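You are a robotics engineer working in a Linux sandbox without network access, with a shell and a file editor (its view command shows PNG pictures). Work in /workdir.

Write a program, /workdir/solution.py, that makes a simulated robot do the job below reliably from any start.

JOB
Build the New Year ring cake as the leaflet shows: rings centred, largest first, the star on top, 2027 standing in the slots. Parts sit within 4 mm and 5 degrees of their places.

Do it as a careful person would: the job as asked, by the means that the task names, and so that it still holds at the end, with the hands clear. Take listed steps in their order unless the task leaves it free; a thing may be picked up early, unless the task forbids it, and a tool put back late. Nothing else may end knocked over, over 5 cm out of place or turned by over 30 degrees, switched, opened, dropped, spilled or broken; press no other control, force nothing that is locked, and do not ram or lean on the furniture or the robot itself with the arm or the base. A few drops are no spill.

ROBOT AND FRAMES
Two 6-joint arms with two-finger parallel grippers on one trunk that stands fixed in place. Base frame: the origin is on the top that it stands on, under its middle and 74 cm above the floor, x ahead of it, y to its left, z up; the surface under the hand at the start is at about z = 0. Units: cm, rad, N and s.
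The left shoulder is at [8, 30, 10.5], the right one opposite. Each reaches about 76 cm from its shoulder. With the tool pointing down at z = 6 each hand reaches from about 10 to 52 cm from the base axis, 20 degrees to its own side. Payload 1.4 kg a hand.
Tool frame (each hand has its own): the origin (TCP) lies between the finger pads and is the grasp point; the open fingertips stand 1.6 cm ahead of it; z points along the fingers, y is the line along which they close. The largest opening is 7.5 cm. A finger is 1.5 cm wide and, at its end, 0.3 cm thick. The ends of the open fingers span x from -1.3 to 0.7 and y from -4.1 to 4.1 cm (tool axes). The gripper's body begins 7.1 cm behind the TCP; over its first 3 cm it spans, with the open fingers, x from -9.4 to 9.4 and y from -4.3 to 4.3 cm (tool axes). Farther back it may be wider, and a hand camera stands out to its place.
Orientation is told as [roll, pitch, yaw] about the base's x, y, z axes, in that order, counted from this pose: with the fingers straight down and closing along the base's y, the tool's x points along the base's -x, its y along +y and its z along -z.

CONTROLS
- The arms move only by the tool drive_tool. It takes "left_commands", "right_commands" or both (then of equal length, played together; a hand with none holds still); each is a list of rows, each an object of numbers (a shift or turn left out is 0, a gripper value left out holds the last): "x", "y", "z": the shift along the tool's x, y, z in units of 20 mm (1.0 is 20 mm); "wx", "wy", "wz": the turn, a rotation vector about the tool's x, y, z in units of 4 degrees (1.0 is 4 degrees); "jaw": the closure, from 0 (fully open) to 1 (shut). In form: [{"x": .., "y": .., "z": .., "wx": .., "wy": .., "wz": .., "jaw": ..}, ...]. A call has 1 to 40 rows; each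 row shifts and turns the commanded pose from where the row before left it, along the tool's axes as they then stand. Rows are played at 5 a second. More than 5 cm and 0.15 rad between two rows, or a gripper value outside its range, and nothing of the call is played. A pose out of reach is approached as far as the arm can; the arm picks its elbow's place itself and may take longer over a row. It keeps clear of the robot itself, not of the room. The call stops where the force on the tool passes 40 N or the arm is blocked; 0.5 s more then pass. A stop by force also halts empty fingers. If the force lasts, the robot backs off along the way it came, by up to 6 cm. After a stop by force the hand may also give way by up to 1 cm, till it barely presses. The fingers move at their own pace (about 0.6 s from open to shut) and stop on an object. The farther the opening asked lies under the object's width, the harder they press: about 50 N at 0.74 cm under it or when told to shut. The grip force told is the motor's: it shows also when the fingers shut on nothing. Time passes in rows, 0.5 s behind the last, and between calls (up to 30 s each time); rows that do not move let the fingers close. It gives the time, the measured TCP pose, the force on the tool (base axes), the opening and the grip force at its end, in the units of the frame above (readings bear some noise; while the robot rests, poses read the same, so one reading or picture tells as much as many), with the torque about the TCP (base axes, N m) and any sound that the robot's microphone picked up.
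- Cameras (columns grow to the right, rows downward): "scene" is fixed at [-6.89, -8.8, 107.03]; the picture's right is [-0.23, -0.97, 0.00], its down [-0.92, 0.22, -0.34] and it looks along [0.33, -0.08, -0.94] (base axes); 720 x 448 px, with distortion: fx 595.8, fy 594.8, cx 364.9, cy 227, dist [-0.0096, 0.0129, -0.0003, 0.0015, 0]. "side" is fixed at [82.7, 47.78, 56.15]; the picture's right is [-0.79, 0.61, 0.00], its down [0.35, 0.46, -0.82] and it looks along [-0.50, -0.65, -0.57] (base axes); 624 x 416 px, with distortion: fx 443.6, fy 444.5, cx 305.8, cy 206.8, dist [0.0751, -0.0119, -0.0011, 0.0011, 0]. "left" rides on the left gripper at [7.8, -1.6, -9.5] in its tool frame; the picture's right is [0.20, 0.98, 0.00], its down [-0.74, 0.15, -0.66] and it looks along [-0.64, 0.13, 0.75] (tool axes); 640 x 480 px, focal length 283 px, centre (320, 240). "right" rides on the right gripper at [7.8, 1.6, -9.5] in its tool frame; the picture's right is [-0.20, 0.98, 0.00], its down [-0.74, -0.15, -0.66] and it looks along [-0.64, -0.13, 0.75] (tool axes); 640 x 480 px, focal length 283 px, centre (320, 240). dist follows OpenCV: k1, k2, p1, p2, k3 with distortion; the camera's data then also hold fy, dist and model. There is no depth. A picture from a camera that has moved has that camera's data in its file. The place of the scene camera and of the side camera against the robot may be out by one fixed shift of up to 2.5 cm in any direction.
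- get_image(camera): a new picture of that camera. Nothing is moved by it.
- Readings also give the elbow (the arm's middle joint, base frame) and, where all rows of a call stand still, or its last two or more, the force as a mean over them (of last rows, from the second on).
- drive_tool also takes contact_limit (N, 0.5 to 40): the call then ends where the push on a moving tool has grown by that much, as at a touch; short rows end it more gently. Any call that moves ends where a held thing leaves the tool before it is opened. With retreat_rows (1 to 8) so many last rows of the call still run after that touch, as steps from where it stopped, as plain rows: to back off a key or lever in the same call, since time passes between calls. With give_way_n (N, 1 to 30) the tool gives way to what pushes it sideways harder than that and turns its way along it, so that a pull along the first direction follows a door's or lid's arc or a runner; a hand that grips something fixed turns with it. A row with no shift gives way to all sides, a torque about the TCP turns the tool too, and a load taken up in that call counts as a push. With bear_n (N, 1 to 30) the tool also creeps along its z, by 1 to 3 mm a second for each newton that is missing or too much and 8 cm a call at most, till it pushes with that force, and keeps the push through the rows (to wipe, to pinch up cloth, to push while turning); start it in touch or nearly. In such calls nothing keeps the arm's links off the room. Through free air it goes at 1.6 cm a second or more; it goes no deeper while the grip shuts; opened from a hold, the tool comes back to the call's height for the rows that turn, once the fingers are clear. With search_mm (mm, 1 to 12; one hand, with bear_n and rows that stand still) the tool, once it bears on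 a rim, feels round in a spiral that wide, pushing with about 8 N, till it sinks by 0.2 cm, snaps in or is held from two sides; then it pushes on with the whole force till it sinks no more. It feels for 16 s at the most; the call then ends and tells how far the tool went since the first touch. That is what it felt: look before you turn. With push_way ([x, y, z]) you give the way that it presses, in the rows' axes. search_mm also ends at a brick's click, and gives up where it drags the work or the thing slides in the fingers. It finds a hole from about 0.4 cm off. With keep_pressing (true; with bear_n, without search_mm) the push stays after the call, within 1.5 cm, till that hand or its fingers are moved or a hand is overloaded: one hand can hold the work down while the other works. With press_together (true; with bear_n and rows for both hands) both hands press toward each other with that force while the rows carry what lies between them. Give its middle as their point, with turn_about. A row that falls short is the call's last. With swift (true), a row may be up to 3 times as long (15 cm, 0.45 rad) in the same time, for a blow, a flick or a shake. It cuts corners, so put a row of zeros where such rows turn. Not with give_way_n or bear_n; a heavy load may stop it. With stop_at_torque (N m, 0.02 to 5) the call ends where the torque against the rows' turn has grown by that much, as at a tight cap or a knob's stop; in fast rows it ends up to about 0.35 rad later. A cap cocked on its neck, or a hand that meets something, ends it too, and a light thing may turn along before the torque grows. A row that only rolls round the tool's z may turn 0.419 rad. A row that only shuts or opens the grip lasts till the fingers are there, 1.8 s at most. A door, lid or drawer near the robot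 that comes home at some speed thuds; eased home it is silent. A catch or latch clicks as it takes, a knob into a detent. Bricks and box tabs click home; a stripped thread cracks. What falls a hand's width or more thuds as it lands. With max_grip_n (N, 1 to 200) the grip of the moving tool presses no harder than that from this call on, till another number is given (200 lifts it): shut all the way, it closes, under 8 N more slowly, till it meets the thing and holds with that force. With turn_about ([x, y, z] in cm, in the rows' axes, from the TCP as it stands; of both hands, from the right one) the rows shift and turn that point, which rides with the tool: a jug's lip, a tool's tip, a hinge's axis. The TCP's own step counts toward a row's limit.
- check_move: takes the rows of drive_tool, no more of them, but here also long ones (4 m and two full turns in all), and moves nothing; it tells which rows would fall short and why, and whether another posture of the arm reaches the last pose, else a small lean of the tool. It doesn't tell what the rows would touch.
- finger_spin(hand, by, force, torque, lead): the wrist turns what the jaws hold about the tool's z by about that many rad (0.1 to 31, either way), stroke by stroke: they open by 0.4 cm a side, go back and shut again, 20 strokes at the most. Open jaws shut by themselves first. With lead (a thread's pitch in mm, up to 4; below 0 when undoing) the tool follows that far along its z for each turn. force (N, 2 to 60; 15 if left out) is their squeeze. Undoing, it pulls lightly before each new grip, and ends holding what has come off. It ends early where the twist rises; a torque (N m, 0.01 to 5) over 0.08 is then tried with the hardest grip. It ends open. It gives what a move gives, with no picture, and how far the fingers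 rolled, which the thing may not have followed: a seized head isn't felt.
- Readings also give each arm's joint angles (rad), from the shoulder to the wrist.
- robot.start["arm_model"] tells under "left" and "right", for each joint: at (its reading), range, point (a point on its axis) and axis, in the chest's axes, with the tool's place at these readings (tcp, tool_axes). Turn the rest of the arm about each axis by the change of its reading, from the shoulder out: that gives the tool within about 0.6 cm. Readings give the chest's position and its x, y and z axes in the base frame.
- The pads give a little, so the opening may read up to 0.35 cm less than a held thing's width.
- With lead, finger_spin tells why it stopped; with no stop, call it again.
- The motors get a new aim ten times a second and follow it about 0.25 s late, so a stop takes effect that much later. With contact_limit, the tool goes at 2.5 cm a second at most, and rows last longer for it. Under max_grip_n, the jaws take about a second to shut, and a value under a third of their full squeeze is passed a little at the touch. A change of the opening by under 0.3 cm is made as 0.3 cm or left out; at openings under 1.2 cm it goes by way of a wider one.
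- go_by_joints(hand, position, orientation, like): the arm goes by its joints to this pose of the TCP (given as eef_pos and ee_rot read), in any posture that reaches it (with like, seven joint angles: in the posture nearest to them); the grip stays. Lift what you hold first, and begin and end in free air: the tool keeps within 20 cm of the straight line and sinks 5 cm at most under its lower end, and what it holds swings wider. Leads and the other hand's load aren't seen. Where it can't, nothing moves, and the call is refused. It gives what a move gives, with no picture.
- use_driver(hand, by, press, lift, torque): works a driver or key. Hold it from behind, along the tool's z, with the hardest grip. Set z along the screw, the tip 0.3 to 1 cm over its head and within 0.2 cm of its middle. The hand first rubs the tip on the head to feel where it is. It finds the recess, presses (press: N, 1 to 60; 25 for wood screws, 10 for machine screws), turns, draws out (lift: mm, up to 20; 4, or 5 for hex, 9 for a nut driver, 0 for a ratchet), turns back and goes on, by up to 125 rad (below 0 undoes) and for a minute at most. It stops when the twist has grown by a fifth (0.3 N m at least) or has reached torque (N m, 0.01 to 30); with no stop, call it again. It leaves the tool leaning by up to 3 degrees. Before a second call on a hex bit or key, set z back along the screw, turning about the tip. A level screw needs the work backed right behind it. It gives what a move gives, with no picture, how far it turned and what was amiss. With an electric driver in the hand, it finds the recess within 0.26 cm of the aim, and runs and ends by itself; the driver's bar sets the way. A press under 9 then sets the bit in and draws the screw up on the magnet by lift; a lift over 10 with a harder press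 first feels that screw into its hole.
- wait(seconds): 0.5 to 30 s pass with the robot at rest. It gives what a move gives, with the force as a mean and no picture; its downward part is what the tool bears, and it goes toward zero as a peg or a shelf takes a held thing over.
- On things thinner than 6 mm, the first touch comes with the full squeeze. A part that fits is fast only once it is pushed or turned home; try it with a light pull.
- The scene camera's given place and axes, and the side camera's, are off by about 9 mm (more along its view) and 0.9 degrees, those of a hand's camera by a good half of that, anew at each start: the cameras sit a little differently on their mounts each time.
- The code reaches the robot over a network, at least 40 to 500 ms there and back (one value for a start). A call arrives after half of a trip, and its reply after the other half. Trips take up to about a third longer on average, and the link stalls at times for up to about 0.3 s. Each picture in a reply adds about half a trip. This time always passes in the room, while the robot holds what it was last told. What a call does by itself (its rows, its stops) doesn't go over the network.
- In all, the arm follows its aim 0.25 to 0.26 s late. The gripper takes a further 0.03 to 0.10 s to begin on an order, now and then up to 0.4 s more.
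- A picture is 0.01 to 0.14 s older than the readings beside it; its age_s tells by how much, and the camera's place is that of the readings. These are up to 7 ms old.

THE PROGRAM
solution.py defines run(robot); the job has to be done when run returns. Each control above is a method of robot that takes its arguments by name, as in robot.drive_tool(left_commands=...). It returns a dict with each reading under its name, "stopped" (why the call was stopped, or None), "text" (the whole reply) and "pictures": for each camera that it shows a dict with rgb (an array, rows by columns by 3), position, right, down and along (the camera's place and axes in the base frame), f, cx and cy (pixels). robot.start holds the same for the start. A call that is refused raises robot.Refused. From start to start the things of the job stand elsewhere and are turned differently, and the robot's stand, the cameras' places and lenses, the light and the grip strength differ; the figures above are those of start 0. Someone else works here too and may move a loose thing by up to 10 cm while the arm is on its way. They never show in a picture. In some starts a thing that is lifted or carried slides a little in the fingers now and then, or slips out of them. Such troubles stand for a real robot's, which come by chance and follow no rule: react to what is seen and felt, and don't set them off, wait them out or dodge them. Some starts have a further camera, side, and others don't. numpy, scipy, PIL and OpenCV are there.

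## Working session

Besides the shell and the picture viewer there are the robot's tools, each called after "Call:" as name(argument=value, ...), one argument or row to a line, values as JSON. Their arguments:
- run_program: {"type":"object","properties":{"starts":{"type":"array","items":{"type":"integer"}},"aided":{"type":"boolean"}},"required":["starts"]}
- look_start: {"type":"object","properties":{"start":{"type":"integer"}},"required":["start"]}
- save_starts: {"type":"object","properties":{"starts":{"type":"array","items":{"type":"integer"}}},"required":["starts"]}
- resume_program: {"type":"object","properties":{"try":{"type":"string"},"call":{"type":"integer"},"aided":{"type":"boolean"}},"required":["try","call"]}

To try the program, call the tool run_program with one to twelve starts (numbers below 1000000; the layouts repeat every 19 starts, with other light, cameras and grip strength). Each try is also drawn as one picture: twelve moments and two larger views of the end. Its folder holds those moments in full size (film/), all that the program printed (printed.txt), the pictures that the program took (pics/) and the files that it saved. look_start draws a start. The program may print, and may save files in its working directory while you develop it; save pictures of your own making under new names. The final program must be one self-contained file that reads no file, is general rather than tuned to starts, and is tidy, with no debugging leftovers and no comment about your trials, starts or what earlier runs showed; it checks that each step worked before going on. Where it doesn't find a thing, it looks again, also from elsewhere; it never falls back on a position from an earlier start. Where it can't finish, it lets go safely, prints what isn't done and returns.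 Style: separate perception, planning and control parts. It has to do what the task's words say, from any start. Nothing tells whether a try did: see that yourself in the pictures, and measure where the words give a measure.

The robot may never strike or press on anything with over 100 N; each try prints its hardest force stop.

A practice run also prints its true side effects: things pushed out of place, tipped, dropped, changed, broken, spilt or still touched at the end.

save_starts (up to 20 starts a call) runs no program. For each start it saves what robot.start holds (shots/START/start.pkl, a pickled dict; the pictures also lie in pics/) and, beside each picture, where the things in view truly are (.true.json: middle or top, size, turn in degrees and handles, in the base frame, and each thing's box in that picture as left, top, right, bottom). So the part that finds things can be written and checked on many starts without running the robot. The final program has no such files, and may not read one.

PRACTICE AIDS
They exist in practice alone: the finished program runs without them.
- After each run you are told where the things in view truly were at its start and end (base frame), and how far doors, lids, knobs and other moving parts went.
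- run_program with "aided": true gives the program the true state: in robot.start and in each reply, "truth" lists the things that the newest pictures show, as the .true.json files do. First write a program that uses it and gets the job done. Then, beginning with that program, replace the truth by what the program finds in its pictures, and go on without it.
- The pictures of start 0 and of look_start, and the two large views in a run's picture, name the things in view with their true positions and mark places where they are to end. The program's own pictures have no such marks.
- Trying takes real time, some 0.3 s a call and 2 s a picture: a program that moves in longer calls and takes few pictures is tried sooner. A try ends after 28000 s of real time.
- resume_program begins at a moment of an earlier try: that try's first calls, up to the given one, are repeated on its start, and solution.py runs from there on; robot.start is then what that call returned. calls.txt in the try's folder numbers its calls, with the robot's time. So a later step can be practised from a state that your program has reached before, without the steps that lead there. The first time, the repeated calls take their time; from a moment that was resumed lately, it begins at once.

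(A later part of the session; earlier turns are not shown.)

View /workdir/v/a.png

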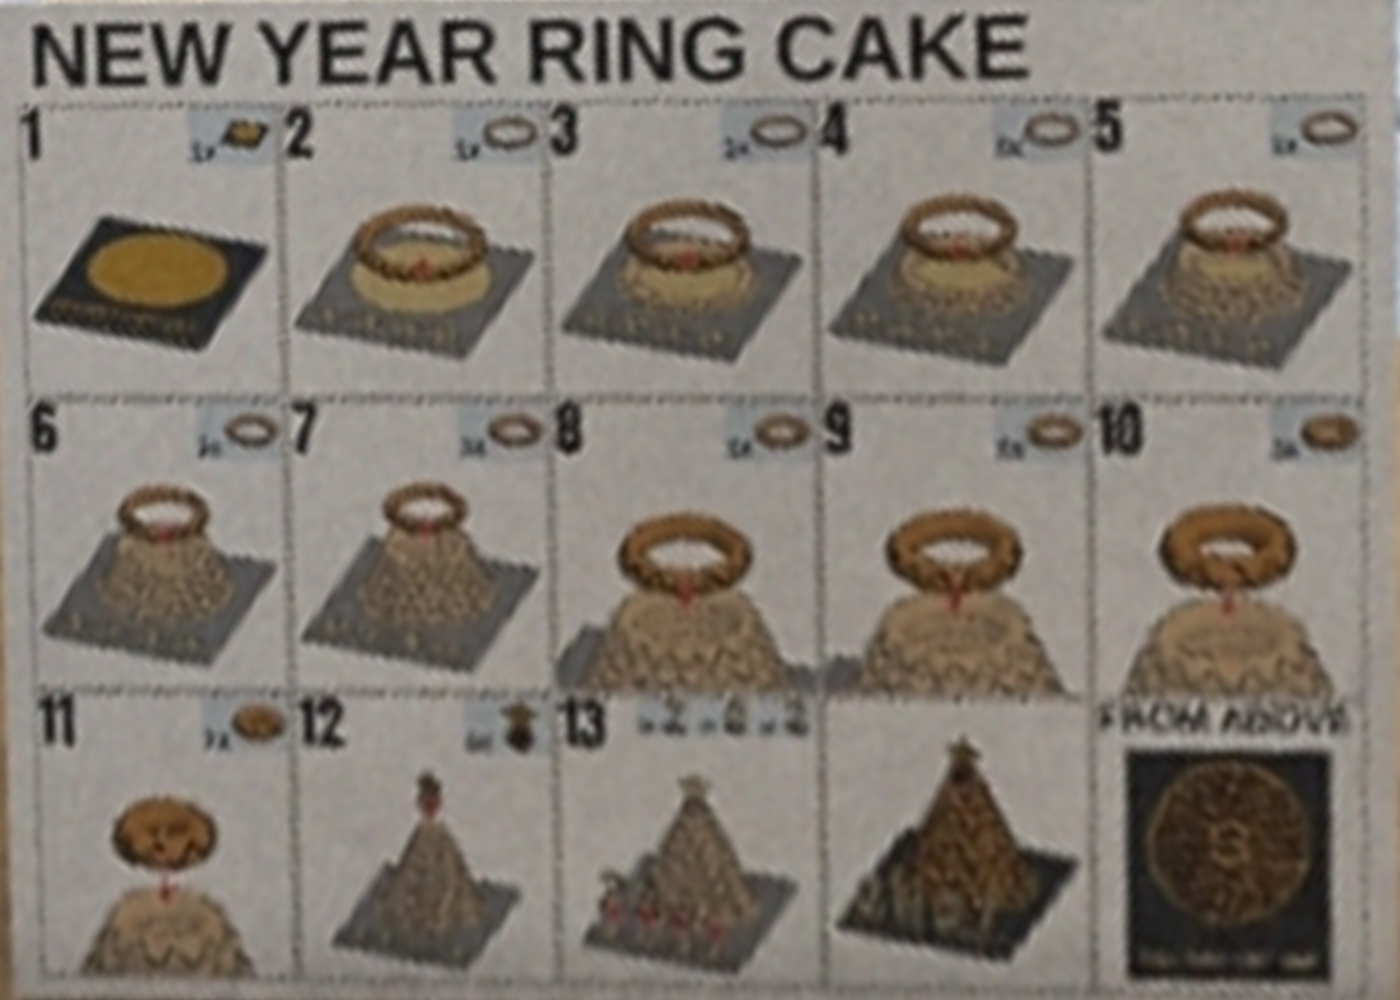

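Call:
look_start(
  start=2,
)

```text
time: 0.0
left_eef_pos: [39.73, 29.46, 12.7]
left_ee_rot: [-0.012, 0.012, 0.004]
left_ft_force: [0.0, 0.2, -0.2]
left_torque: [0.02, -0.01, 0.01]
left_gripper_width: 7.5
left_grip_force: 0.1
left_joint angles: [0.009, 0.443, 0.0, 1.274, 1.436, 1.559, 0.012]
left_elbow: [19.32, 29.88, 34.41]
right_eef_pos: [39.43, -29.52, 12.62]
right_ee_rot: [0.011, 0.033, -0.005]
right_ft_force: [0.9, 0.9, 0.2]
right_torque: [0.02, 0.01, 0.01]
right_gripper_width: 7.5
right_grip_force: 0.1
right_joint angles: [0.007, 0.45, 0.0, 1.272, 1.452, 1.56, 0.012]
right_elbow: [19.5, -29.9, 34.32]
chest position: [-0.01, -0.01, 10.5]
chest axes: [[1.0, 0.0, 0.0], [0.0, 1.0, 0.0], [0.0, 0.0, 1.0]]
pictures: runs/002_start2/pics/000_scene.png, runs/002_start2/pics/000_right.png, runs/002_start2/pics/000_left.png, runs/002_start2/pics/000_side.png
```

View /workdir/runs/002_start2/pics/000_scene.png

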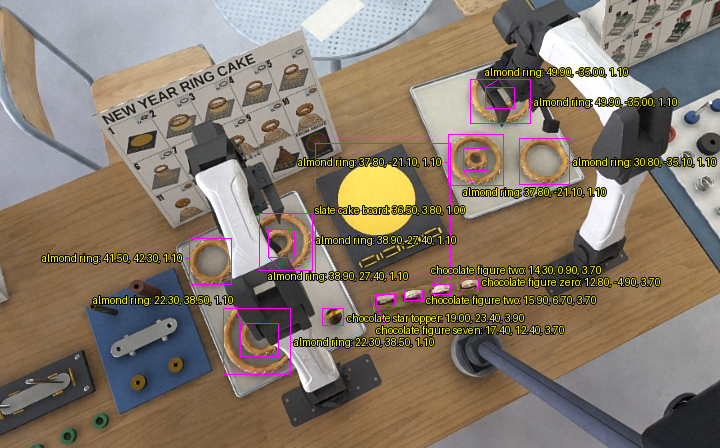

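```bash
cd /workdir; python3 -c "
import pickle,cv2,numpy as np
ims=[]
for s in [2,11,6,10]:
    d=pickle.load(open(f'shots/{s}/start.pkl','rb'))
    ims.append(np.hstack([d['pictures'][c]['rgb'][:,:,::-1] for c in ['left','right']]))
cv2.imwrite('v/a.png',np.vstack(ims[:2]))
cv2.imwrite('v/b.png',np.vstack(ims[2:]))
ims=[]
for s in range(19):
    d=pickle.load(open(f'shots/{s}/start.pkl','rb'))
    p=d['pictures']['side']
    print(s,p['position'],p['f'],p['rgb'].shape)
    ims.append(cv2.resize(p['rgb'][:,:,::-1],(624,416)))
cv2.imwrite('v/c.png',np.vstack([np.hstack(ims[i*3:i*3+3]) for i in range(3)]))
"
```

```text
0 [82.7  47.78 56.15] 443.6 (416, 624, 3)
1 [-33.7   58.59  37.29] 553.0 (416, 624, 3)
2 [-47.92 105.64  46.06] 553.0 (416, 624, 3)
3 [-12.79 102.13  48.06] 553.0 (416, 624, 3)
4 [ -27.28 -171.78   56.68] 553.0 (416, 624, 3)
5 [-28.49  94.63  47.67] 553.0 (416, 624, 3)
6 [-43.73  83.36  57.65] 553.0 (416, 624, 3)
7 [-24.28  94.7   53.82] 553.0 (416, 624, 3)
8 [-49.31 128.88  52.82] 553.0 (416, 624, 3)
9 [-12.5  -99.18  42.89] 530.7 (416, 624, 3)
10 [  64.53 -104.1    44.44] 461.2 (416, 624, 3)
11 [-55.61 100.67  63.64] 553.0 (416, 624, 3)
12 [ -11.23 -142.81   47.42] 553.0 (416, 624, 3)
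13 [-30.29  55.03  35.5 ] 536.4 (416, 624, 3)
14 [  63.25 -100.93   57.21] 424.0 (416, 624, 3)
15 [88.95 40.45 48.6 ] 553.0 (416, 624, 3)
16 [94.11 41.27 49.43] 553.0 (416, 624, 3)
17 [-25.34  95.35  54.62] 553.0 (416, 624, 3)
18 [ -19.24 -137.07   38.67] 553.0 (416, 624, 3)
```

View /workdir/v/a.png

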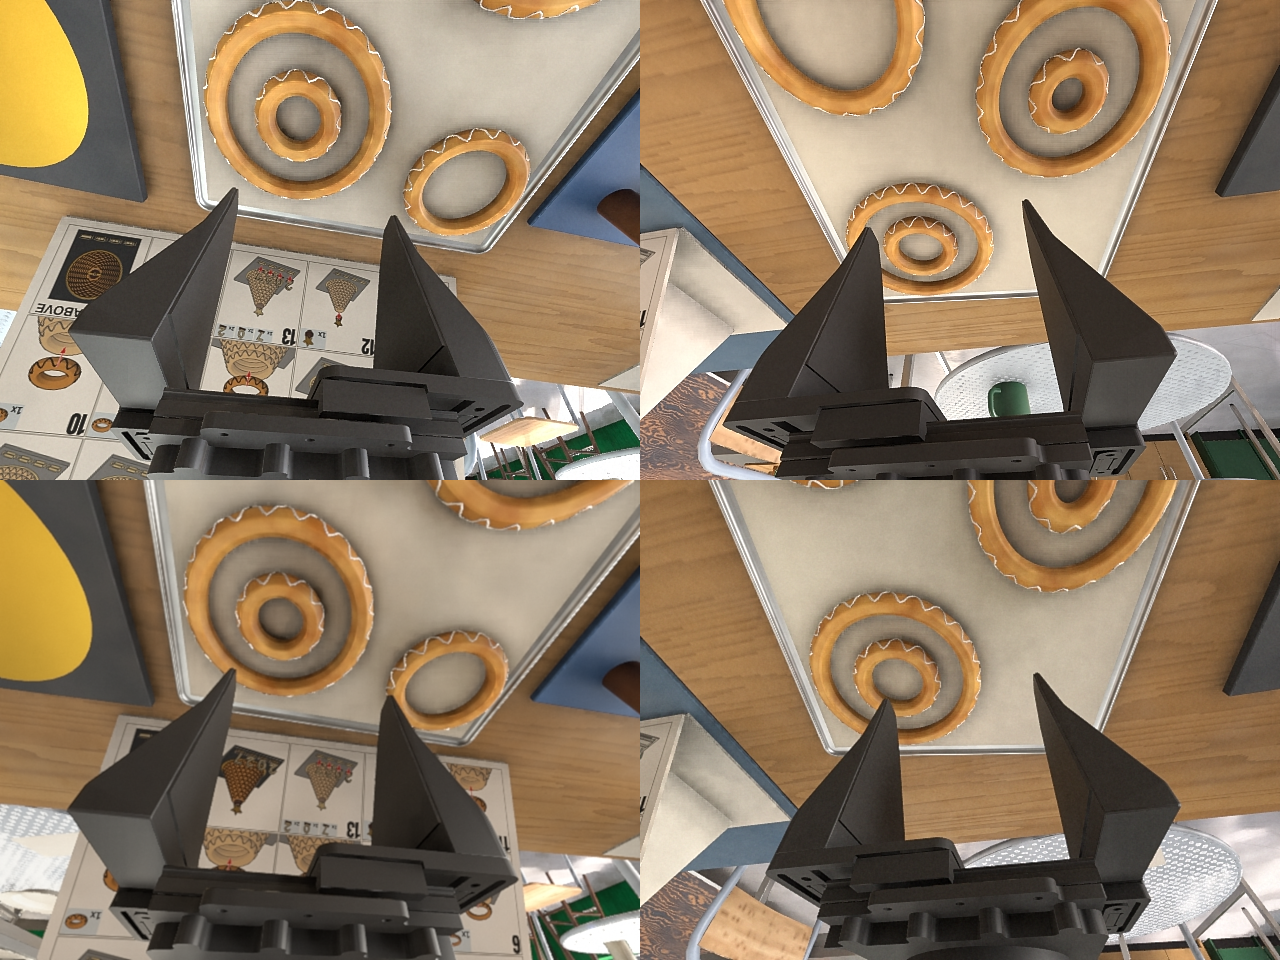

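View /workdir/v/c.png

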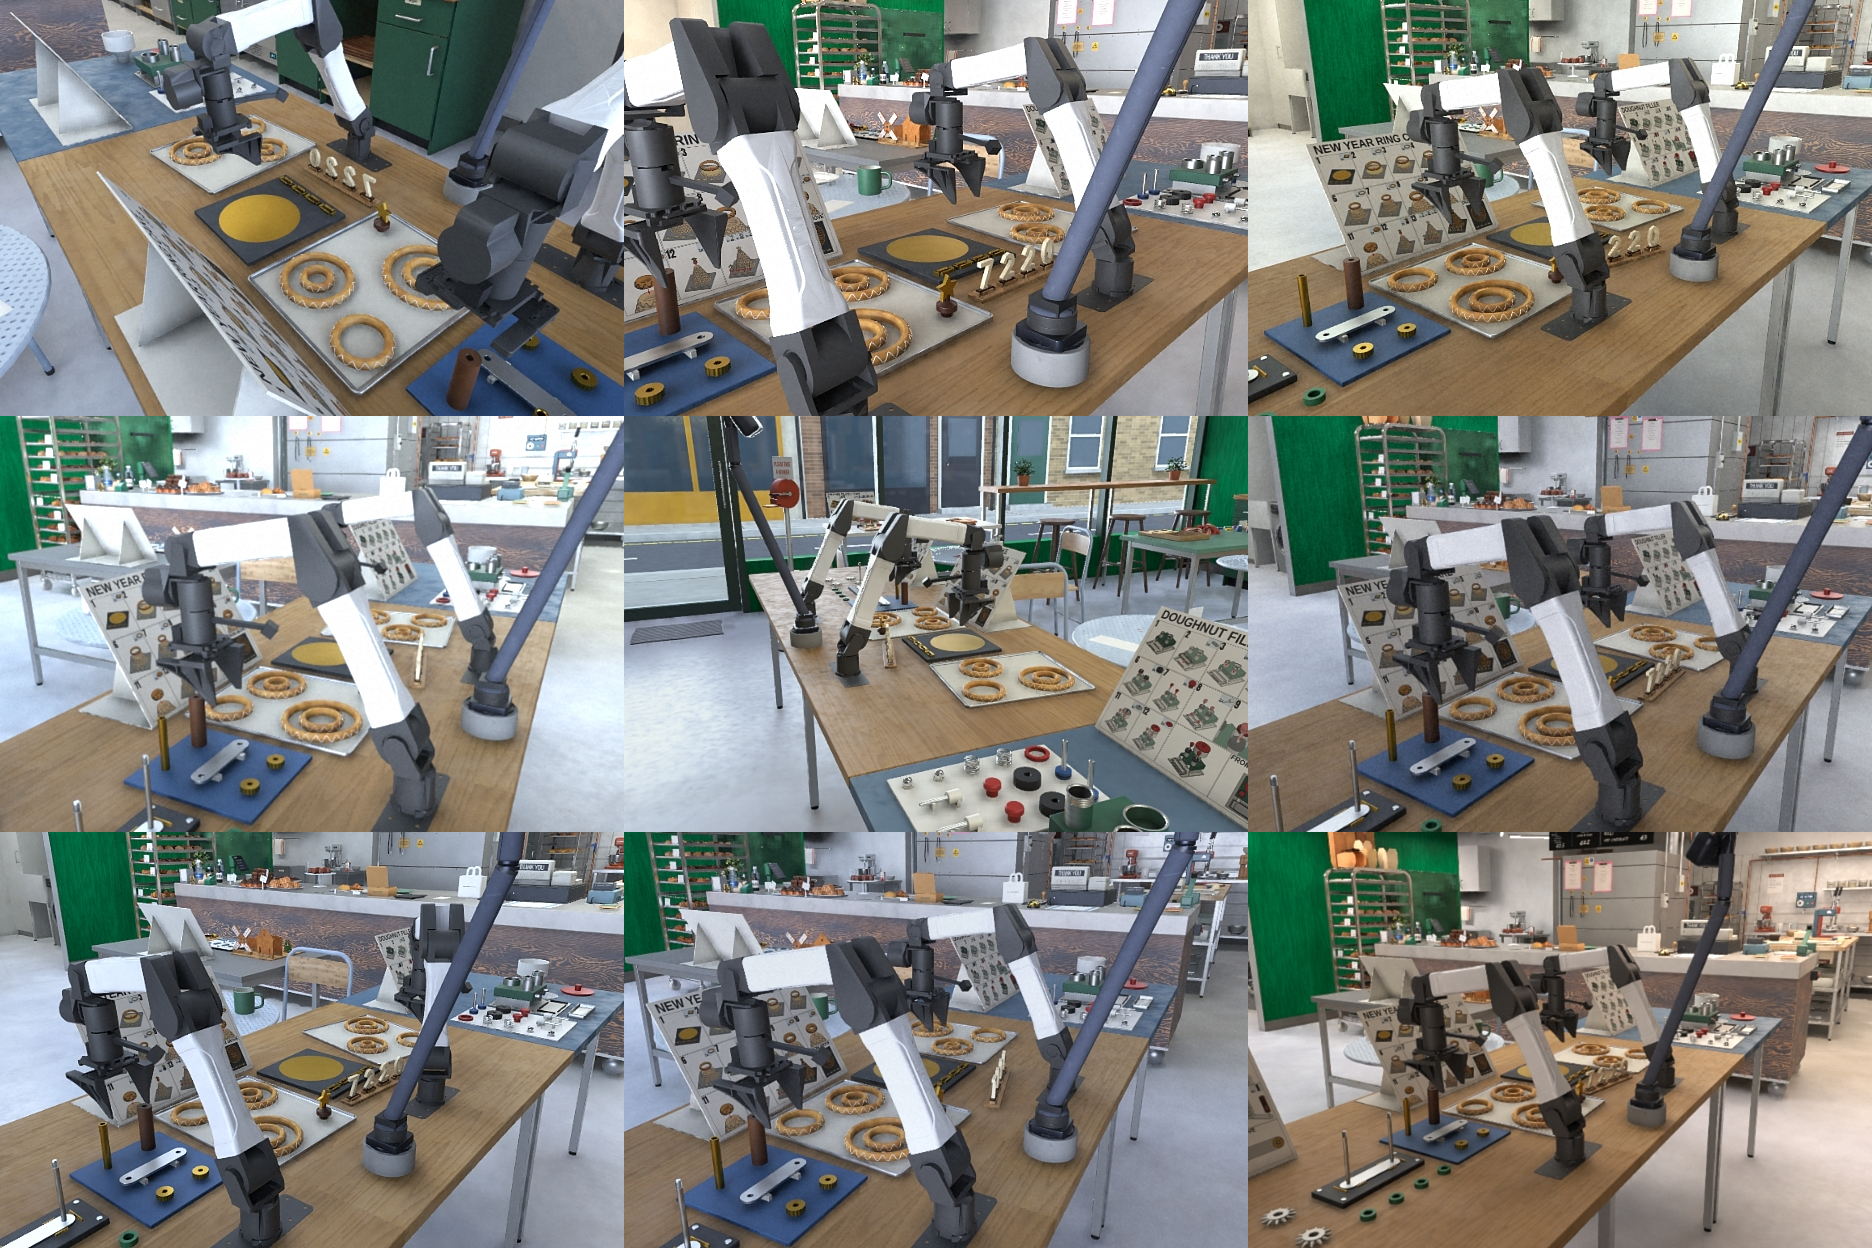

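```bash
cd /workdir; mkdir -p dev; cat > dev/kin.py <<'EOF'
import numpy as np, time, pickle, math
from scipy.spatial.transform import Rotation as Rot
R0 = np.diag([-1.0, 1.0, -1.0])
JI = [0, 1, 3, 4, 5, 6]
def rotv(v): return Rot.from_rotvec(v).as_matrix()
def logr(R): return Rot.from_matrix(R).as_rotvec()
def rpy(r, p, y): return Rot.from_euler('xyz', [r, p, y]).as_matrix() @ R0
def to_rpy(R): return Rot.from_matrix(R @ R0).as_euler('xyz')
def axrot(a, t):
    K = np.array([[0, -a[2], a[1]], [a[2], 0, -a[0]], [-a[1], a[0], 0]])
    return np.eye(3) + math.sin(t) * K + (1 - math.cos(t)) * K @ K
class Kin:
    def __init__(s, start, side):
        m = start['arm_model'][side]
        c = np.array([0, 0, 10.5])
        s.q0 = np.array(m['at'])[JI]
        s.lo, s.hi = np.array(m['range'])[JI].T
        s.pt = np.array(m['point'])[JI] + c
        s.ax = np.array(m['axis'])[JI]; s.ax /= np.linalg.norm(s.ax, axis=1)[:, None]
        s.p0 = np.array(m['tcp']) + c
        s.R0 = Rot.from_matrix(np.array(m['tool_axes']).T).as_matrix()
    def fk(s, q, full=False):
        R = np.eye(3); t = np.zeros(3); P = []; A = []
        for i in range(6):
            P.append(R @ s.pt[i] + t); A.append(R @ s.ax[i])
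            Ri = axrot(s.ax[i], q[i] - s.q0[i])
            t = R @ (s.pt[i] - Ri @ s.pt[i]) + t; R = R @ Ri
        if full: return R @ s.p0 + t, R @ s.R0, np.array(P), np.array(A)
        return R @ s.p0 + t, R @ s.R0
    def ik(s, p, R, q=None, n=40):
        q = s.q0.copy() if q is None else q.copy()
        for k in range(n):
            pp, RR, P, A = s.fk(q, True)
            e = np.r_[p - pp, 20 * logr(R @ RR.T)]
            if np.linalg.norm(e) < 1e-3: break
            J = np.vstack([np.cross(A, pp - P).T, 20 * A.T])
            dq = np.linalg.solve(J.T @ J + 0.5 * np.eye(6), J.T @ e)
            q = np.clip(q + dq * min(1, 0.5 / np.abs(dq).max()), s.lo, s.hi)
        return q, np.linalg.norm(e)
EOF
cat > dev/exp1.py <<'EOF'
class Arm:
    def __init__(s, robot, side, log):
        s.r = robot; s.side = side; s.log = log
        s.k = Kin(robot.start, side)
        s.read(robot.start); s.cp, s.cR = s.p.copy(), s.R.copy()
    def read(s, o):
        s.o = o
        s.p = np.array(o[s.side + '_eef_pos'], float); s.R = rpy(*o[s.side + '_ee_rot'])
    def drive(s, rows, **kw):
        t = time.time()
        o = s.r.drive_tool(**{s.side + '_commands': rows}, **kw)
        s.read(o); s.log.append(o)
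        print('T %.1f real %.1f' % (o['time'], time.time() - t), s.p, np.round(o[s.side + '_ee_rot'], 3), o[s.side + '_ft_force'], o['stopped'], list(o['pictures']))
        return o
    def rows(s, p0, R0_, p, R, step=2.0, astep=0.12):
        w = logr(R0_.T @ R)
        n = max(1, int(np.ceil(max(np.linalg.norm(p - p0) / step, np.linalg.norm(w) / astep))))
        out = []
        for i in range(n):
            Ri = R0_ @ rotv(w * i / n)
            d = Ri.T @ (p - p0) / n / 2; a = w / n / np.radians(4)
            out.append(dict(x=d[0], y=d[1], z=d[2], wx=a[0], wy=a[1], wz=a[2]))
        return [{k: float(v) for k, v in r.items()} for r in out]
    def go(s, p, R, **kw):
        p = np.array(p, float)
        print('go', p, np.round(to_rpy(R), 3), 'ik', s.k.ik(p, R))
        o = s.drive(s.rows(s.cp, s.cR, p, R) + [{'x': 0.0}], **kw)
        s.cp, s.cR = p, R
        return o
def run(robot):
    log = []
    print([a for a in dir(robot) if not a.startswith('__')])
    a = Arm(robot, 'right', log)
    print(a.drive([{'x': 0.0}])['text'])
    for i in range(3): a.drive([{'x': 0.0}])
    for i in range(6): a.drive([{'y': 0.05}])
    for i in range(6): a.drive([{'z': -0.05}])
    for i in range(6): a.drive([{'x': 0.05}])
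    a.cp, a.cR = a.p.copy(), a.R.copy()
    def pic():
        t = time.time(); o = robot.get_image(camera='right'); log.append(o); print('pic', time.time() - t, o['text'])
    a.go([38, -21, 14], rpy(0, -0.2, 0)); pic()
    a.go([32, -21, 9], rpy(0, -0.3, 0)); pic()
    a.go([25, -15, 12], rpy(0, 0, 0)); pic()
    a.go([25, -3, 12], rpy(0, 0, 0.4)); pic()
    a.go([45, -5, 18], rpy(0, -0.6, 0.2)); pic()
    a.go([50, 3, 22], rpy(0, -0.9, 0.2)); pic()
    pickle.dump(log, open('log.pkl', 'wb'))
EOF
cat dev/kin.py dev/exp1.py > solution.py
cd dev; python3 -c "
from kin import *
d=pickle.load(open('../shots/0/start.pkl','rb'))
k=Kin(d,'right')
for p,r in [([38,-21,14],(0,-.2,0)),([32,-21,9],(0,-.3,0)),([25,-15,12],(0,0,0)),([25,-3,12],(0,0,.4)),([45,-5,18],(0,-.6,.2)),([50,3,22],(0,-.9,.2))]:
    print(p,k.ik(np.array(p,float),rpy(*r)))
"
```

```text
[38, -21, 14] (array([0.26613361, 0.21617367, 1.50961503, 1.22262133, 1.62313831,
       0.26111927]), np.float64(0.00040527454959147813))
[32, -21, 9] (array([ 0.34183356, -0.08347237,  2.03432615,  0.9071202 ,  1.67009345,
        0.32771112]), np.float64(0.0001085466658381582))
[25, -15, 12] (array([0.56998333, 0.02234656, 1.82300481, 1.29620546, 1.57086628,
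       0.57003138]), np.float64(0.00030446591520723743))
[25, -3, 12] (array([0.89427056, 0.37290795, 1.40079034, 1.3678628 , 1.57086341,
       0.49431622]), np.float64(4.106230345401787e-05))
[45, -5, 18] (array([0.62076554, 0.41055081, 1.16929382, 1.0034993 , 1.80359962,
       0.35385165]), np.float64(0.00023675085845789123))
[50, 3, 22] (array([0.73972714, 0.59003174, 0.88263269, 0.84458917, 1.98518022,
       0.35654691]), np.float64(0.0001692151731868275))
```

Call:
run_program(
  starts=[0],
  aided=true,
)

```text
start 0: the program ran to its end; ended at 32 s after 34 calls; force stops 0; side effects: none; picture: runs/003_start0/film.png
truly, at the start (base frame, cm): slate cake board middle [41.0, -20.8, 1.0], turned -89.0 degrees; almond ring middle [29.1, 12.8, 1.1], turned -90.0 degrees; almond ring middle [40.2, -57.2, 1.1], turned -83.0 degrees; almond ring middle [45.4, 1.4, 1.1], turned -90.0 degrees; almond ring middle [25.3, -46.3, 1.1], turned -83.0 degrees; almond ring middle [21.6, -61.6, 1.1], turned -83.0 degrees; almond ring middle [48.4, 16.2, 1.1], turned -90.0 degrees; almond ring middle [29.1, 12.8, 1.1], turned -90.0 degrees; almond ring middle [40.2, -57.2, 1.1], turned -83.0 degrees; almond ring middle [45.4, 1.4, 1.1], turned -90.0 degrees; almond ring middle [25.3, -46.3, 1.1], turned -83.0 degrees; chocolate star topper middle [25.4, -2.2, 3.9], turned -90.0 degrees; chocolate figure two middle [20.3, -17.9, 3.7], turned -87.0 degrees; chocolate figure zero middle [21.0, -29.9, 3.7], turned -87.0 degrees; chocolate figure two middle [20.7, -23.9, 3.7], turned -87.0 degrees; chocolate figure seven middle [20.0, -12.0, 3.7], turned -87.0 degrees
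truly, at the end (base frame, cm): slate cake board middle [41.0, -20.8, 1.0], turned -89.0 degrees; almond ring middle [29.1, 12.8, 1.1], turned -90.0 degrees; almond ring middle [40.2, -57.2, 1.1], turned -83.0 degrees; almond ring middle [45.4, 1.4, 1.1], turned -90.0 degrees; almond ring middle [25.3, -46.3, 1.1], turned -83.0 degrees; almond ring middle [21.6, -61.6, 1.1], turned -83.0 degrees; almond ring middle [48.4, 16.2, 1.1], turned -90.0 degrees; almond ring middle [29.1, 12.8, 1.1], turned -90.0 degrees; almond ring middle [40.2, -57.2, 1.1], turned -83.0 degrees; almond ring middle [45.4, 1.4, 1.1], turned -90.0 degrees; almond ring middle [25.3, -46.3, 1.1], turned -83.0 degrees; chocolate star topper middle [25.4, -2.2, 3.9], turned -90.0 degrees; chocolate figure two middle [20.3, -17.9, 3.7], turned -87.0 degrees; chocolate figure zero middle [21.0, -29.9, 3.7], turned -87.0 degrees; chocolate figure two middle [20.7, -23.9, 3.7], turned -87.0 degrees; chocolate figure seven middle [20.0, -12.0, 3.7], turned -87.0 degrees
 39.79 -29.09  12.15] [0.01  0.023 0.007] [-3.8, -0.2, -2.4] None []
T 11.5 real 0.7 [ 39.8  -29.09  12.15] [0.01  0.023 0.007] [-4.5, -1.2, -2.3] None []
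T 12.3 real 0.9 [ 39.77 -29.08  12.28] [0.011 0.021 0.007] [-3.5, -0.4, -1.9] None []
T 13.2 real 0.6 [ 39.82 -29.07  12.4 ] [0.011 0.021 0.007] [-4.5, -0.4, -2.5] None []
T 14.0 real 0.7 [ 39.83 -29.08  12.42] [0.011 0.019 0.007] [-0.2, -1.1, -1.0] None []
T 14.8 real 0.6 [ 39.83 -29.08  12.42] [0.011 0.019 0.007] [-1.3, -0.2, -1.7] None []
T 15.6 real 0.7 [ 39.84 -29.08  12.44] [0.011 0.019 0.007] [3.3, -0.6, 1.1] None []
T 16.4 real 0.6 [ 39.76 -29.07  12.36] [0.01  0.023 0.007] [5.2, 0.4, 0.8] None []
T 17.3 real 0.7 [ 39.72 -29.03  12.34] [0.01  0.024 0.005] [5.9, -0.3, 2.3] None []
T 18.1 real 1.0 [ 39.44 -29.05  12.29] [0.011 0.03  0.005] [5.3, -0.3, 2.1] None []
go [ 38. -21.  14.] [ 0.  -0.2  0. ] ik (array([0.26613361, 0.21617367, 1.50961503, 1.22262133, 1.62313831,
       0.26111927]), np.float64(0.00040527454959147813))
T 19.9 real 1.5 [ 37.76 -20.92  14.01] [ 0.003 -0.19   0.002] [6.2, 0.8, 2.1] None []
pic 0.6927988529205322 taken
go [ 32. -21.   9.] [ 0.  -0.3  0. ] ik (array([ 0.34183356, -0.08347237,  2.03432615,  0.9071202 ,  1.67009345,
        0.32771112]), np.float64(0.0001085466658381582))
T 21.7 real 1.5 [ 31.77 -20.91   9.1 ] [ 0.004 -0.299  0.005] [4.5, 0.5, 1.7] None []
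pic 0.9622602462768555 taken
go [ 25. -15.  12.] [0. 0. 0.] ik (array([0.56998333, 0.02234656, 1.82300481, 1.29620546, 1.57086628,
       0.57003138]), np.float64(0.00030446591520723743))
T 23.7 real 1.2 [ 24.84 -15.    11.88] [-0.007 -0.021  0.005] [-2.4, -2.8, -2.5] None []
pic 0.7840216159820557 taken
go [25. -3. 12.] [0.  0.  0.4] ik (array([0.89427056, 0.37290795, 1.40079034, 1.3678628 , 1.57086341,
       0.49431622]), np.float64(4.106230345401787e-05))
T 25.9 real 1.3 [24.89 -3.   12.23] [-0.004 -0.021  0.384] [-3.7, -5.6, -2.5] None []
pic 0.6401534080505371 taken
go [45. -5. 18.] [ 0.  -0.6  0.2] ik (array([0.62076554, 0.41055081, 1.16929382, 1.0034993 , 1.80359962,
       0.35385165]), np.float64(0.00023675085845789123))
T 29.2 real 1.8 [44.38 -4.74 18.58] [ 0.007 -0.599  0.198] [-0.3, 0.9, 0.7] None []
pic 0.9350636005401611 taken
go [50.  3. 22.] [ 0.  -0.9  0.2] ik (array([0.73972714, 0.59003174, 0.88263269, 0.84458917, 1.98518022,
       0.35654691]), np.float64(0.0001692151731868275))
T 31.4 real 1.2 [49.51  2.87 22.51] [ 0.014 -0.899  0.187] [-2.8, -3.8, -2.9] None []
pic 0.6774194240570068 taken
```

```bash
cd /workdir/runs/003_start0; ls -R . | head -60; head -60 printed.txt; cat calls.txt | head -20; ls /workdir; cat > /workdir/dev/mont.py <<'EOF'
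import sys,cv2,numpy as np
def mont(ims,n=2,out='/workdir/v/a.png',scale=1):
    h=max(i.shape[0] for i in ims); w=max(i.shape[1] for i in ims)
    ims=[np.pad(i,((0,h-i.shape[0]),(0,w-i.shape[1]),(0,0))) for i in ims]
    while len(ims)%n: ims.append(ims[0]*0)
    m=np.vstack([np.hstack(ims[i:i+n]) for i in range(0,len(ims),n)])
    if scale!=1: m=cv2.resize(m,None,fx=scale,fy=scale,interpolation=cv2.INTER_AREA if scale<1 else cv2.INTER_CUBIC)
    cv2.imwrite(out,m)
if __name__=='__main__':
    ims=[]
    for f in sys.argv[3:]:
        i=cv2.imread(f); cv2.putText(i,f.split('/')[-1],(5,i.shape[0]-8),0,0.7,(0,255,0),2); ims.append(i)
    mont(ims,int(sys.argv[1]),scale=float(sys.argv[2]))
EOF
python3 /workdir/dev/mont.py 3 1 $(ls pics/*right.png | tail -6)
```

```text
.:
calls.txt
film
film.png
log.pkl
pics
printed.txt
solution.py

./film:
00_0s.png
01_6s.png
02_6s.png
03_12s.png
04_12s.png
05_17s.png
06_17s.png
07_24s.png
08_24s.png
09_29s.png
10_29s.png
11_32s.png

./pics:
000_left.json
000_left.png
000_right.json
000_right.png
000_scene.json
000_scene.png
000_side.json
000_side.png
027_right.json
027_right.png
029_right.json
029_right.png
032_right.json
032_right.png
034_right.json
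034_right.png
037_right.json
037_right.png
039_right.json
039_right.png
['Refused', '_answer', '_n', 'start']
T 0.8 real 0.7 [ 39.83 -29.46  12.01] [0.011 0.021 0.003] [0.1, -0.4, -0.1] None []
time: 0.8
left_eef_pos: [39.64, 29.48, 12.21]
left_ee_rot: [-0.01, 0.016, 0.005]
left_ft_force: [0.4, -0.9, 0.0]
left_mean force: [0.46, 0.14, 0.17]
left_torque: [0.04, -0.01, 0.01]
left_gripper_width: 7.5
left_grip_force: 0.1
left_joint angles: [0.009, 0.44, 0.0, 1.3, 1.417, 1.56, 0.012]
left_elbow: [19.3, 29.9, 34.39]
right_eef_pos: [39.83, -29.46, 12.01]
right_ee_rot: [0.011, 0.021, 0.003]
right_ft_force: [0.1, -0.4, -0.1]
right_mean force: [0.26, -0.12, -0.13]
right_torque: [-0.01, 0.02, 0.0]
right_gripper_width: 7.5
right_grip_force: 0.1
right_joint angles: [0.01, 0.454, 0.0, 1.29, 1.419, 1.56, 0.005]
right_elbow: [19.59, -29.89, 34.21]
right joints allow a turn about the tool's z of: [2.094, -2.094]
chest position: [-0.02, -0.0, 10.49]
chest axes: [[1.0, 0.0, 0.0], [0.0, 1.0, 0.0], [0.0, 0.0, 1.0]]
T 1.6 real 0.7 [ 39.83 -29.46  12.01] [0.011 0.021 0.003] [-0.8, -0.6, -0.4] None []
T 2.5 real 0.6 [ 39.83 -29.46  12.01] [0.011 0.021 0.003] [-0.1, -1.0, 0.4] None []
T 3.3 real 0.6 [ 39.83 -29.46  12.01] [0.011 0.021 0.003] [0.0, 0.3, -0.2] None []
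T 4.1 real 0.6 [ 39.82 -29.37  12.02] [0.011 0.021 0.007] [-1.1, 0.2, 0.0] None []
T 4.9 real 0.6 [ 39.81 -29.41  12.02] [0.01  0.021 0.005] [-1.0, -0.1, 0.6] None []
T 5.8 real 0.6 [ 39.81 -29.33  12.02] [0.01  0.021 0.007] [0.0, -0.4, 0.1] None []
T 6.6 real 1.0 [ 39.83 -29.31  12.03] [0.01  0.021 0.007] [-1.6, 0.0, -1.7] None []
T 7.4 real 0.7 [ 39.82 -29.2   12.03] [0.01  0.021 0.007] [-2.6, 0.0, -1.2] None []
T 8.2 real 0.6 [ 39.83 -29.1   12.02] [0.01  0.021 0.007] [3.3, -1.6, 0.9] None []
T 9.1 real 0.6 [ 39.8  -29.1   12.02] [0.01  0.021 0.007] [-3.5, -2.2, -1.7] None []
T 9.9 real 0.6 [ 39.78 -29.1   12.04] [0.01  0.023 0.007] [-3.7, -1.4, -3.4] None []
T 10.7 real 0.8 [ 39.79 -29.09  12.15] [0.01  0.023 0.007] [-3.8, -0.2, -2.4] None []
T 11.5 real 0.7 [ 39.8  -29.09  12.15] [0.01  0.023 0.007] [-4.5, -1.2, -2.3] None []
T 12.3 real 0.9 [ 39.77 -29.08  12.28] [0.011 0.021 0.007] [-3.5, -0.4, -1.9] None []
T 13.2 real 0.6 [ 39.82 -29.07  12.4 ] [0.011 0.021 0.007] [-4.5, -0.4, -2.5] None []
T 14.0 real 0.7 [ 39.83 -29.08  12.42] [0.011 0.019 0.007] [-0.2, -1.1, -1.0] None []
T 14.8 real 0.6 [ 39.83 -29.08  12.42] [0.011 0.019 0.007] [-1.3, -0.2, -1.7] None []
T 15.6 real 0.7 [ 39.84 -29.08  12.44] [0.011 0.019 0.007] [3.3, -0.6, 1.1] None []
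T 16.4 real 0.6 [ 39.76 -29.07  12.36] [0.01  0.023 0.007] [5.2, 0.4, 0.8] None []
T 17.3 real 0.7 [ 39.72 -29.03  12.34] [0.01  0.024 0.005] [5.9, -0.3, 2.3] None []
T 18.1 real 1.0 [ 39.44 -29.05  12.29] [0.011 0.03  0.005] [5.3, -0.3, 2.1] None []
go [ 38. -21.  14.] [ 0.  -0.2  0. ] ik (array([0.26613361, 0.21617367, 1.50961503, 1.22262133, 1.62313831,
       0.26111927]), np.float64(0.00040527454959147813))
T 19.9 real 1.5 [ 37.76 -20.92  14.01] [ 0.003 -0.19   0.002] [6.2, 0.8, 2.1] None []
pic 0.6927988529205322 taken
go [ 32. -21.   9.] [ 0.  -0.3  0. ] ik (array([ 0.34183356, -0.08347237,  2.03432615,  0.9071202 ,  1.67009345,
        0.32771112]), np.float64(0.0001085466658381582))
T 21.7 real 1.5 [ 31.77 -20.91   9.1 ] [ 0.004 -0.299  0.005] [4.5, 0.5, 1.7] None []
pic 0.9622602462768555 taken
go [ 25. -15.  12.] [0. 0. 0.] ik (array([0.56998333, 0.02234656, 1.82300481, 1.29620546, 1.57086628,
       0.57003138]), np.float64(0.00030446591520723743))
T 23.7 real 1.2 [ 24.84 -15.    11.88] [-0.007 -0.021  0.005] [-2.4, -2.8, -2.5] None []
pic 0.7840216159820557 taken
go [25. -3. 12.] [0.  0.  0.4] ik (array([0.89427056, 0.37290795, 1.40079034, 1.3678628 , 1.57086341,
       0.49431622]), np.float64(4.106230345401787e-05))
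T 25.9 real 1.3 [24.89 -3.   12.23] [-0.004 -0.021  0.384] [-3.7, -5.6, -2.5] None []
1 0.8 s drive_tool
2 1.6 s drive_tool
3 2.5 s drive_tool
4 3.3 s drive_tool
5 4.1 s drive_tool
6 4.9 s drive_tool
7 5.8 s drive_tool
8 6.6 s drive_tool
9 7.4 s drive_tool
10 8.2 s drive_tool
11 9.1 s drive_tool
12 9.9 s drive_tool
13 10.7 s drive_tool
14 11.5 s drive_tool
15 12.3 s drive_tool
16 13.2 s drive_tool
17 14.0 s drive_tool
18 14.8 s drive_tool
19 15.6 s drive_tool
20 16.4 s drive_tool
dev
pics
runs
shots
solution.py
start0
v
```

View /workdir/v/a.png

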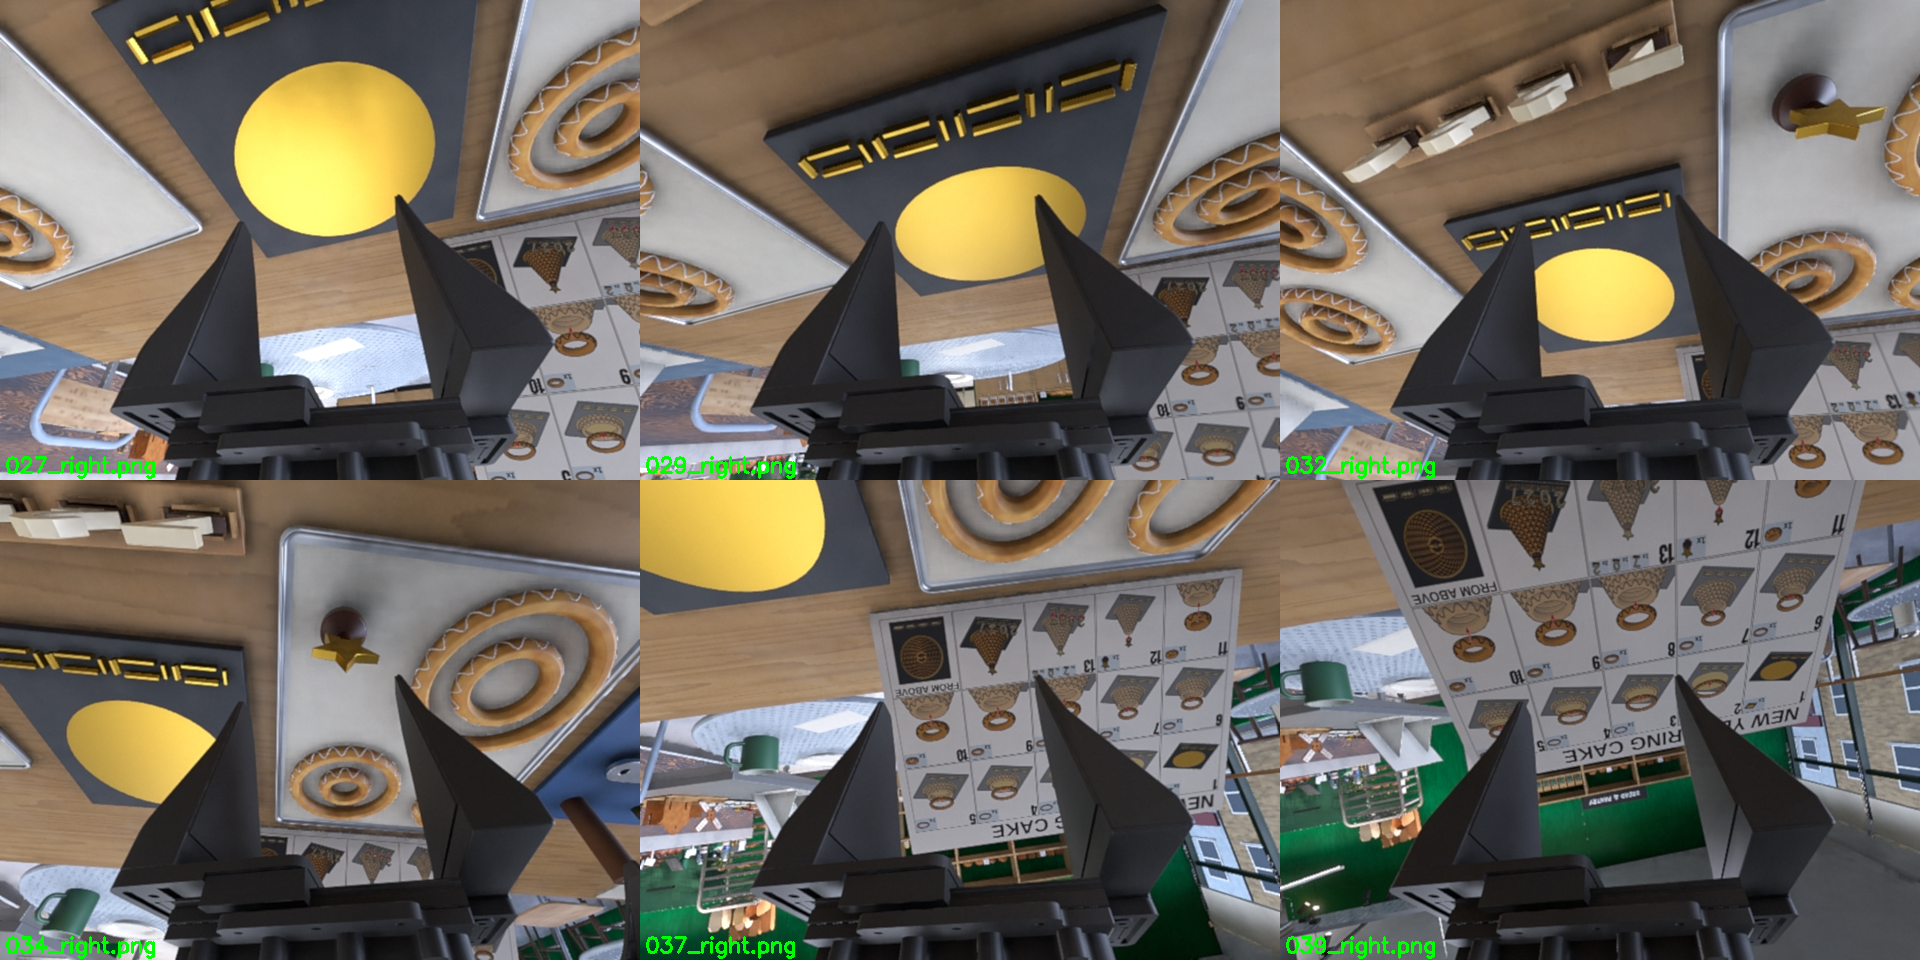

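```bash
cd /workdir; python3 -c "
import cv2,numpy as np,pickle
a=cv2.imread('runs/003_start0/pics/039_right.png')[::-1,::-1]
b=cv2.resize(a[330:480,150:580],None,fx=4,fy=4,interpolation=cv2.INTER_CUBIC)
c=cv2.imread('runs/003_start0/pics/032_right.png')[::-1,::-1]
c=cv2.resize(c[280:480,0:600],None,fx=2.866,fy=2.866,interpolation=cv2.INTER_CUBIC)
cv2.imwrite('v/a.png',np.vstack([b[:,:1719],c[:,:1719]]))
for s in range(19):
    d=pickle.load(open(f'shots/{s}/start.pkl','rb'))
    print([ (d['pictures'][c]['f'],d['pictures'][c]['cx'],d['pictures'][c].get('dist')) for c in ['left','right']])
"
```

```text
[(283.0, 320.0, None), (283.0, 320.0, None)]
[(283.0, 320.0, None), (283.0, 320.0, None)]
[(283.0, 320.0, None), (283.0, 320.0, None)]
[(283.0, 320.0, None), (283.0, 320.0, None)]
[(283.0, 320.0, None), (283.0, 320.0, None)]
[(283.0, 320.0, None), (283.0, 320.0, None)]
[(283.0, 320.0, None), (283.0, 320.0, None)]
[(283.0, 320.0, None), (283.0, 320.0, None)]
[(283.0, 320.0, None), (283.0, 320.0, None)]
[(283.0, 320.0, None), (283.0, 320.0, None)]
[(283.0, 320.0, None), (283.0, 320.0, None)]
[(283.0, 320.0, None), (283.0, 320.0, None)]
[(283.0, 320.0, None), (283.0, 320.0, None)]
[(283.0, 320.0, None), (283.0, 320.0, None)]
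[(283.0, 320.0, None), (283.0, 320.0, None)]
[(283.0, 320.0, None), (283.0, 320.0, None)]
[(283.0, 320.0, None), (283.0, 320.0, None)]
[(283.0, 320.0, None), (283.0, 320.0, None)]
[(283.0, 320.0, None), (283.0, 320.0, None)]
```

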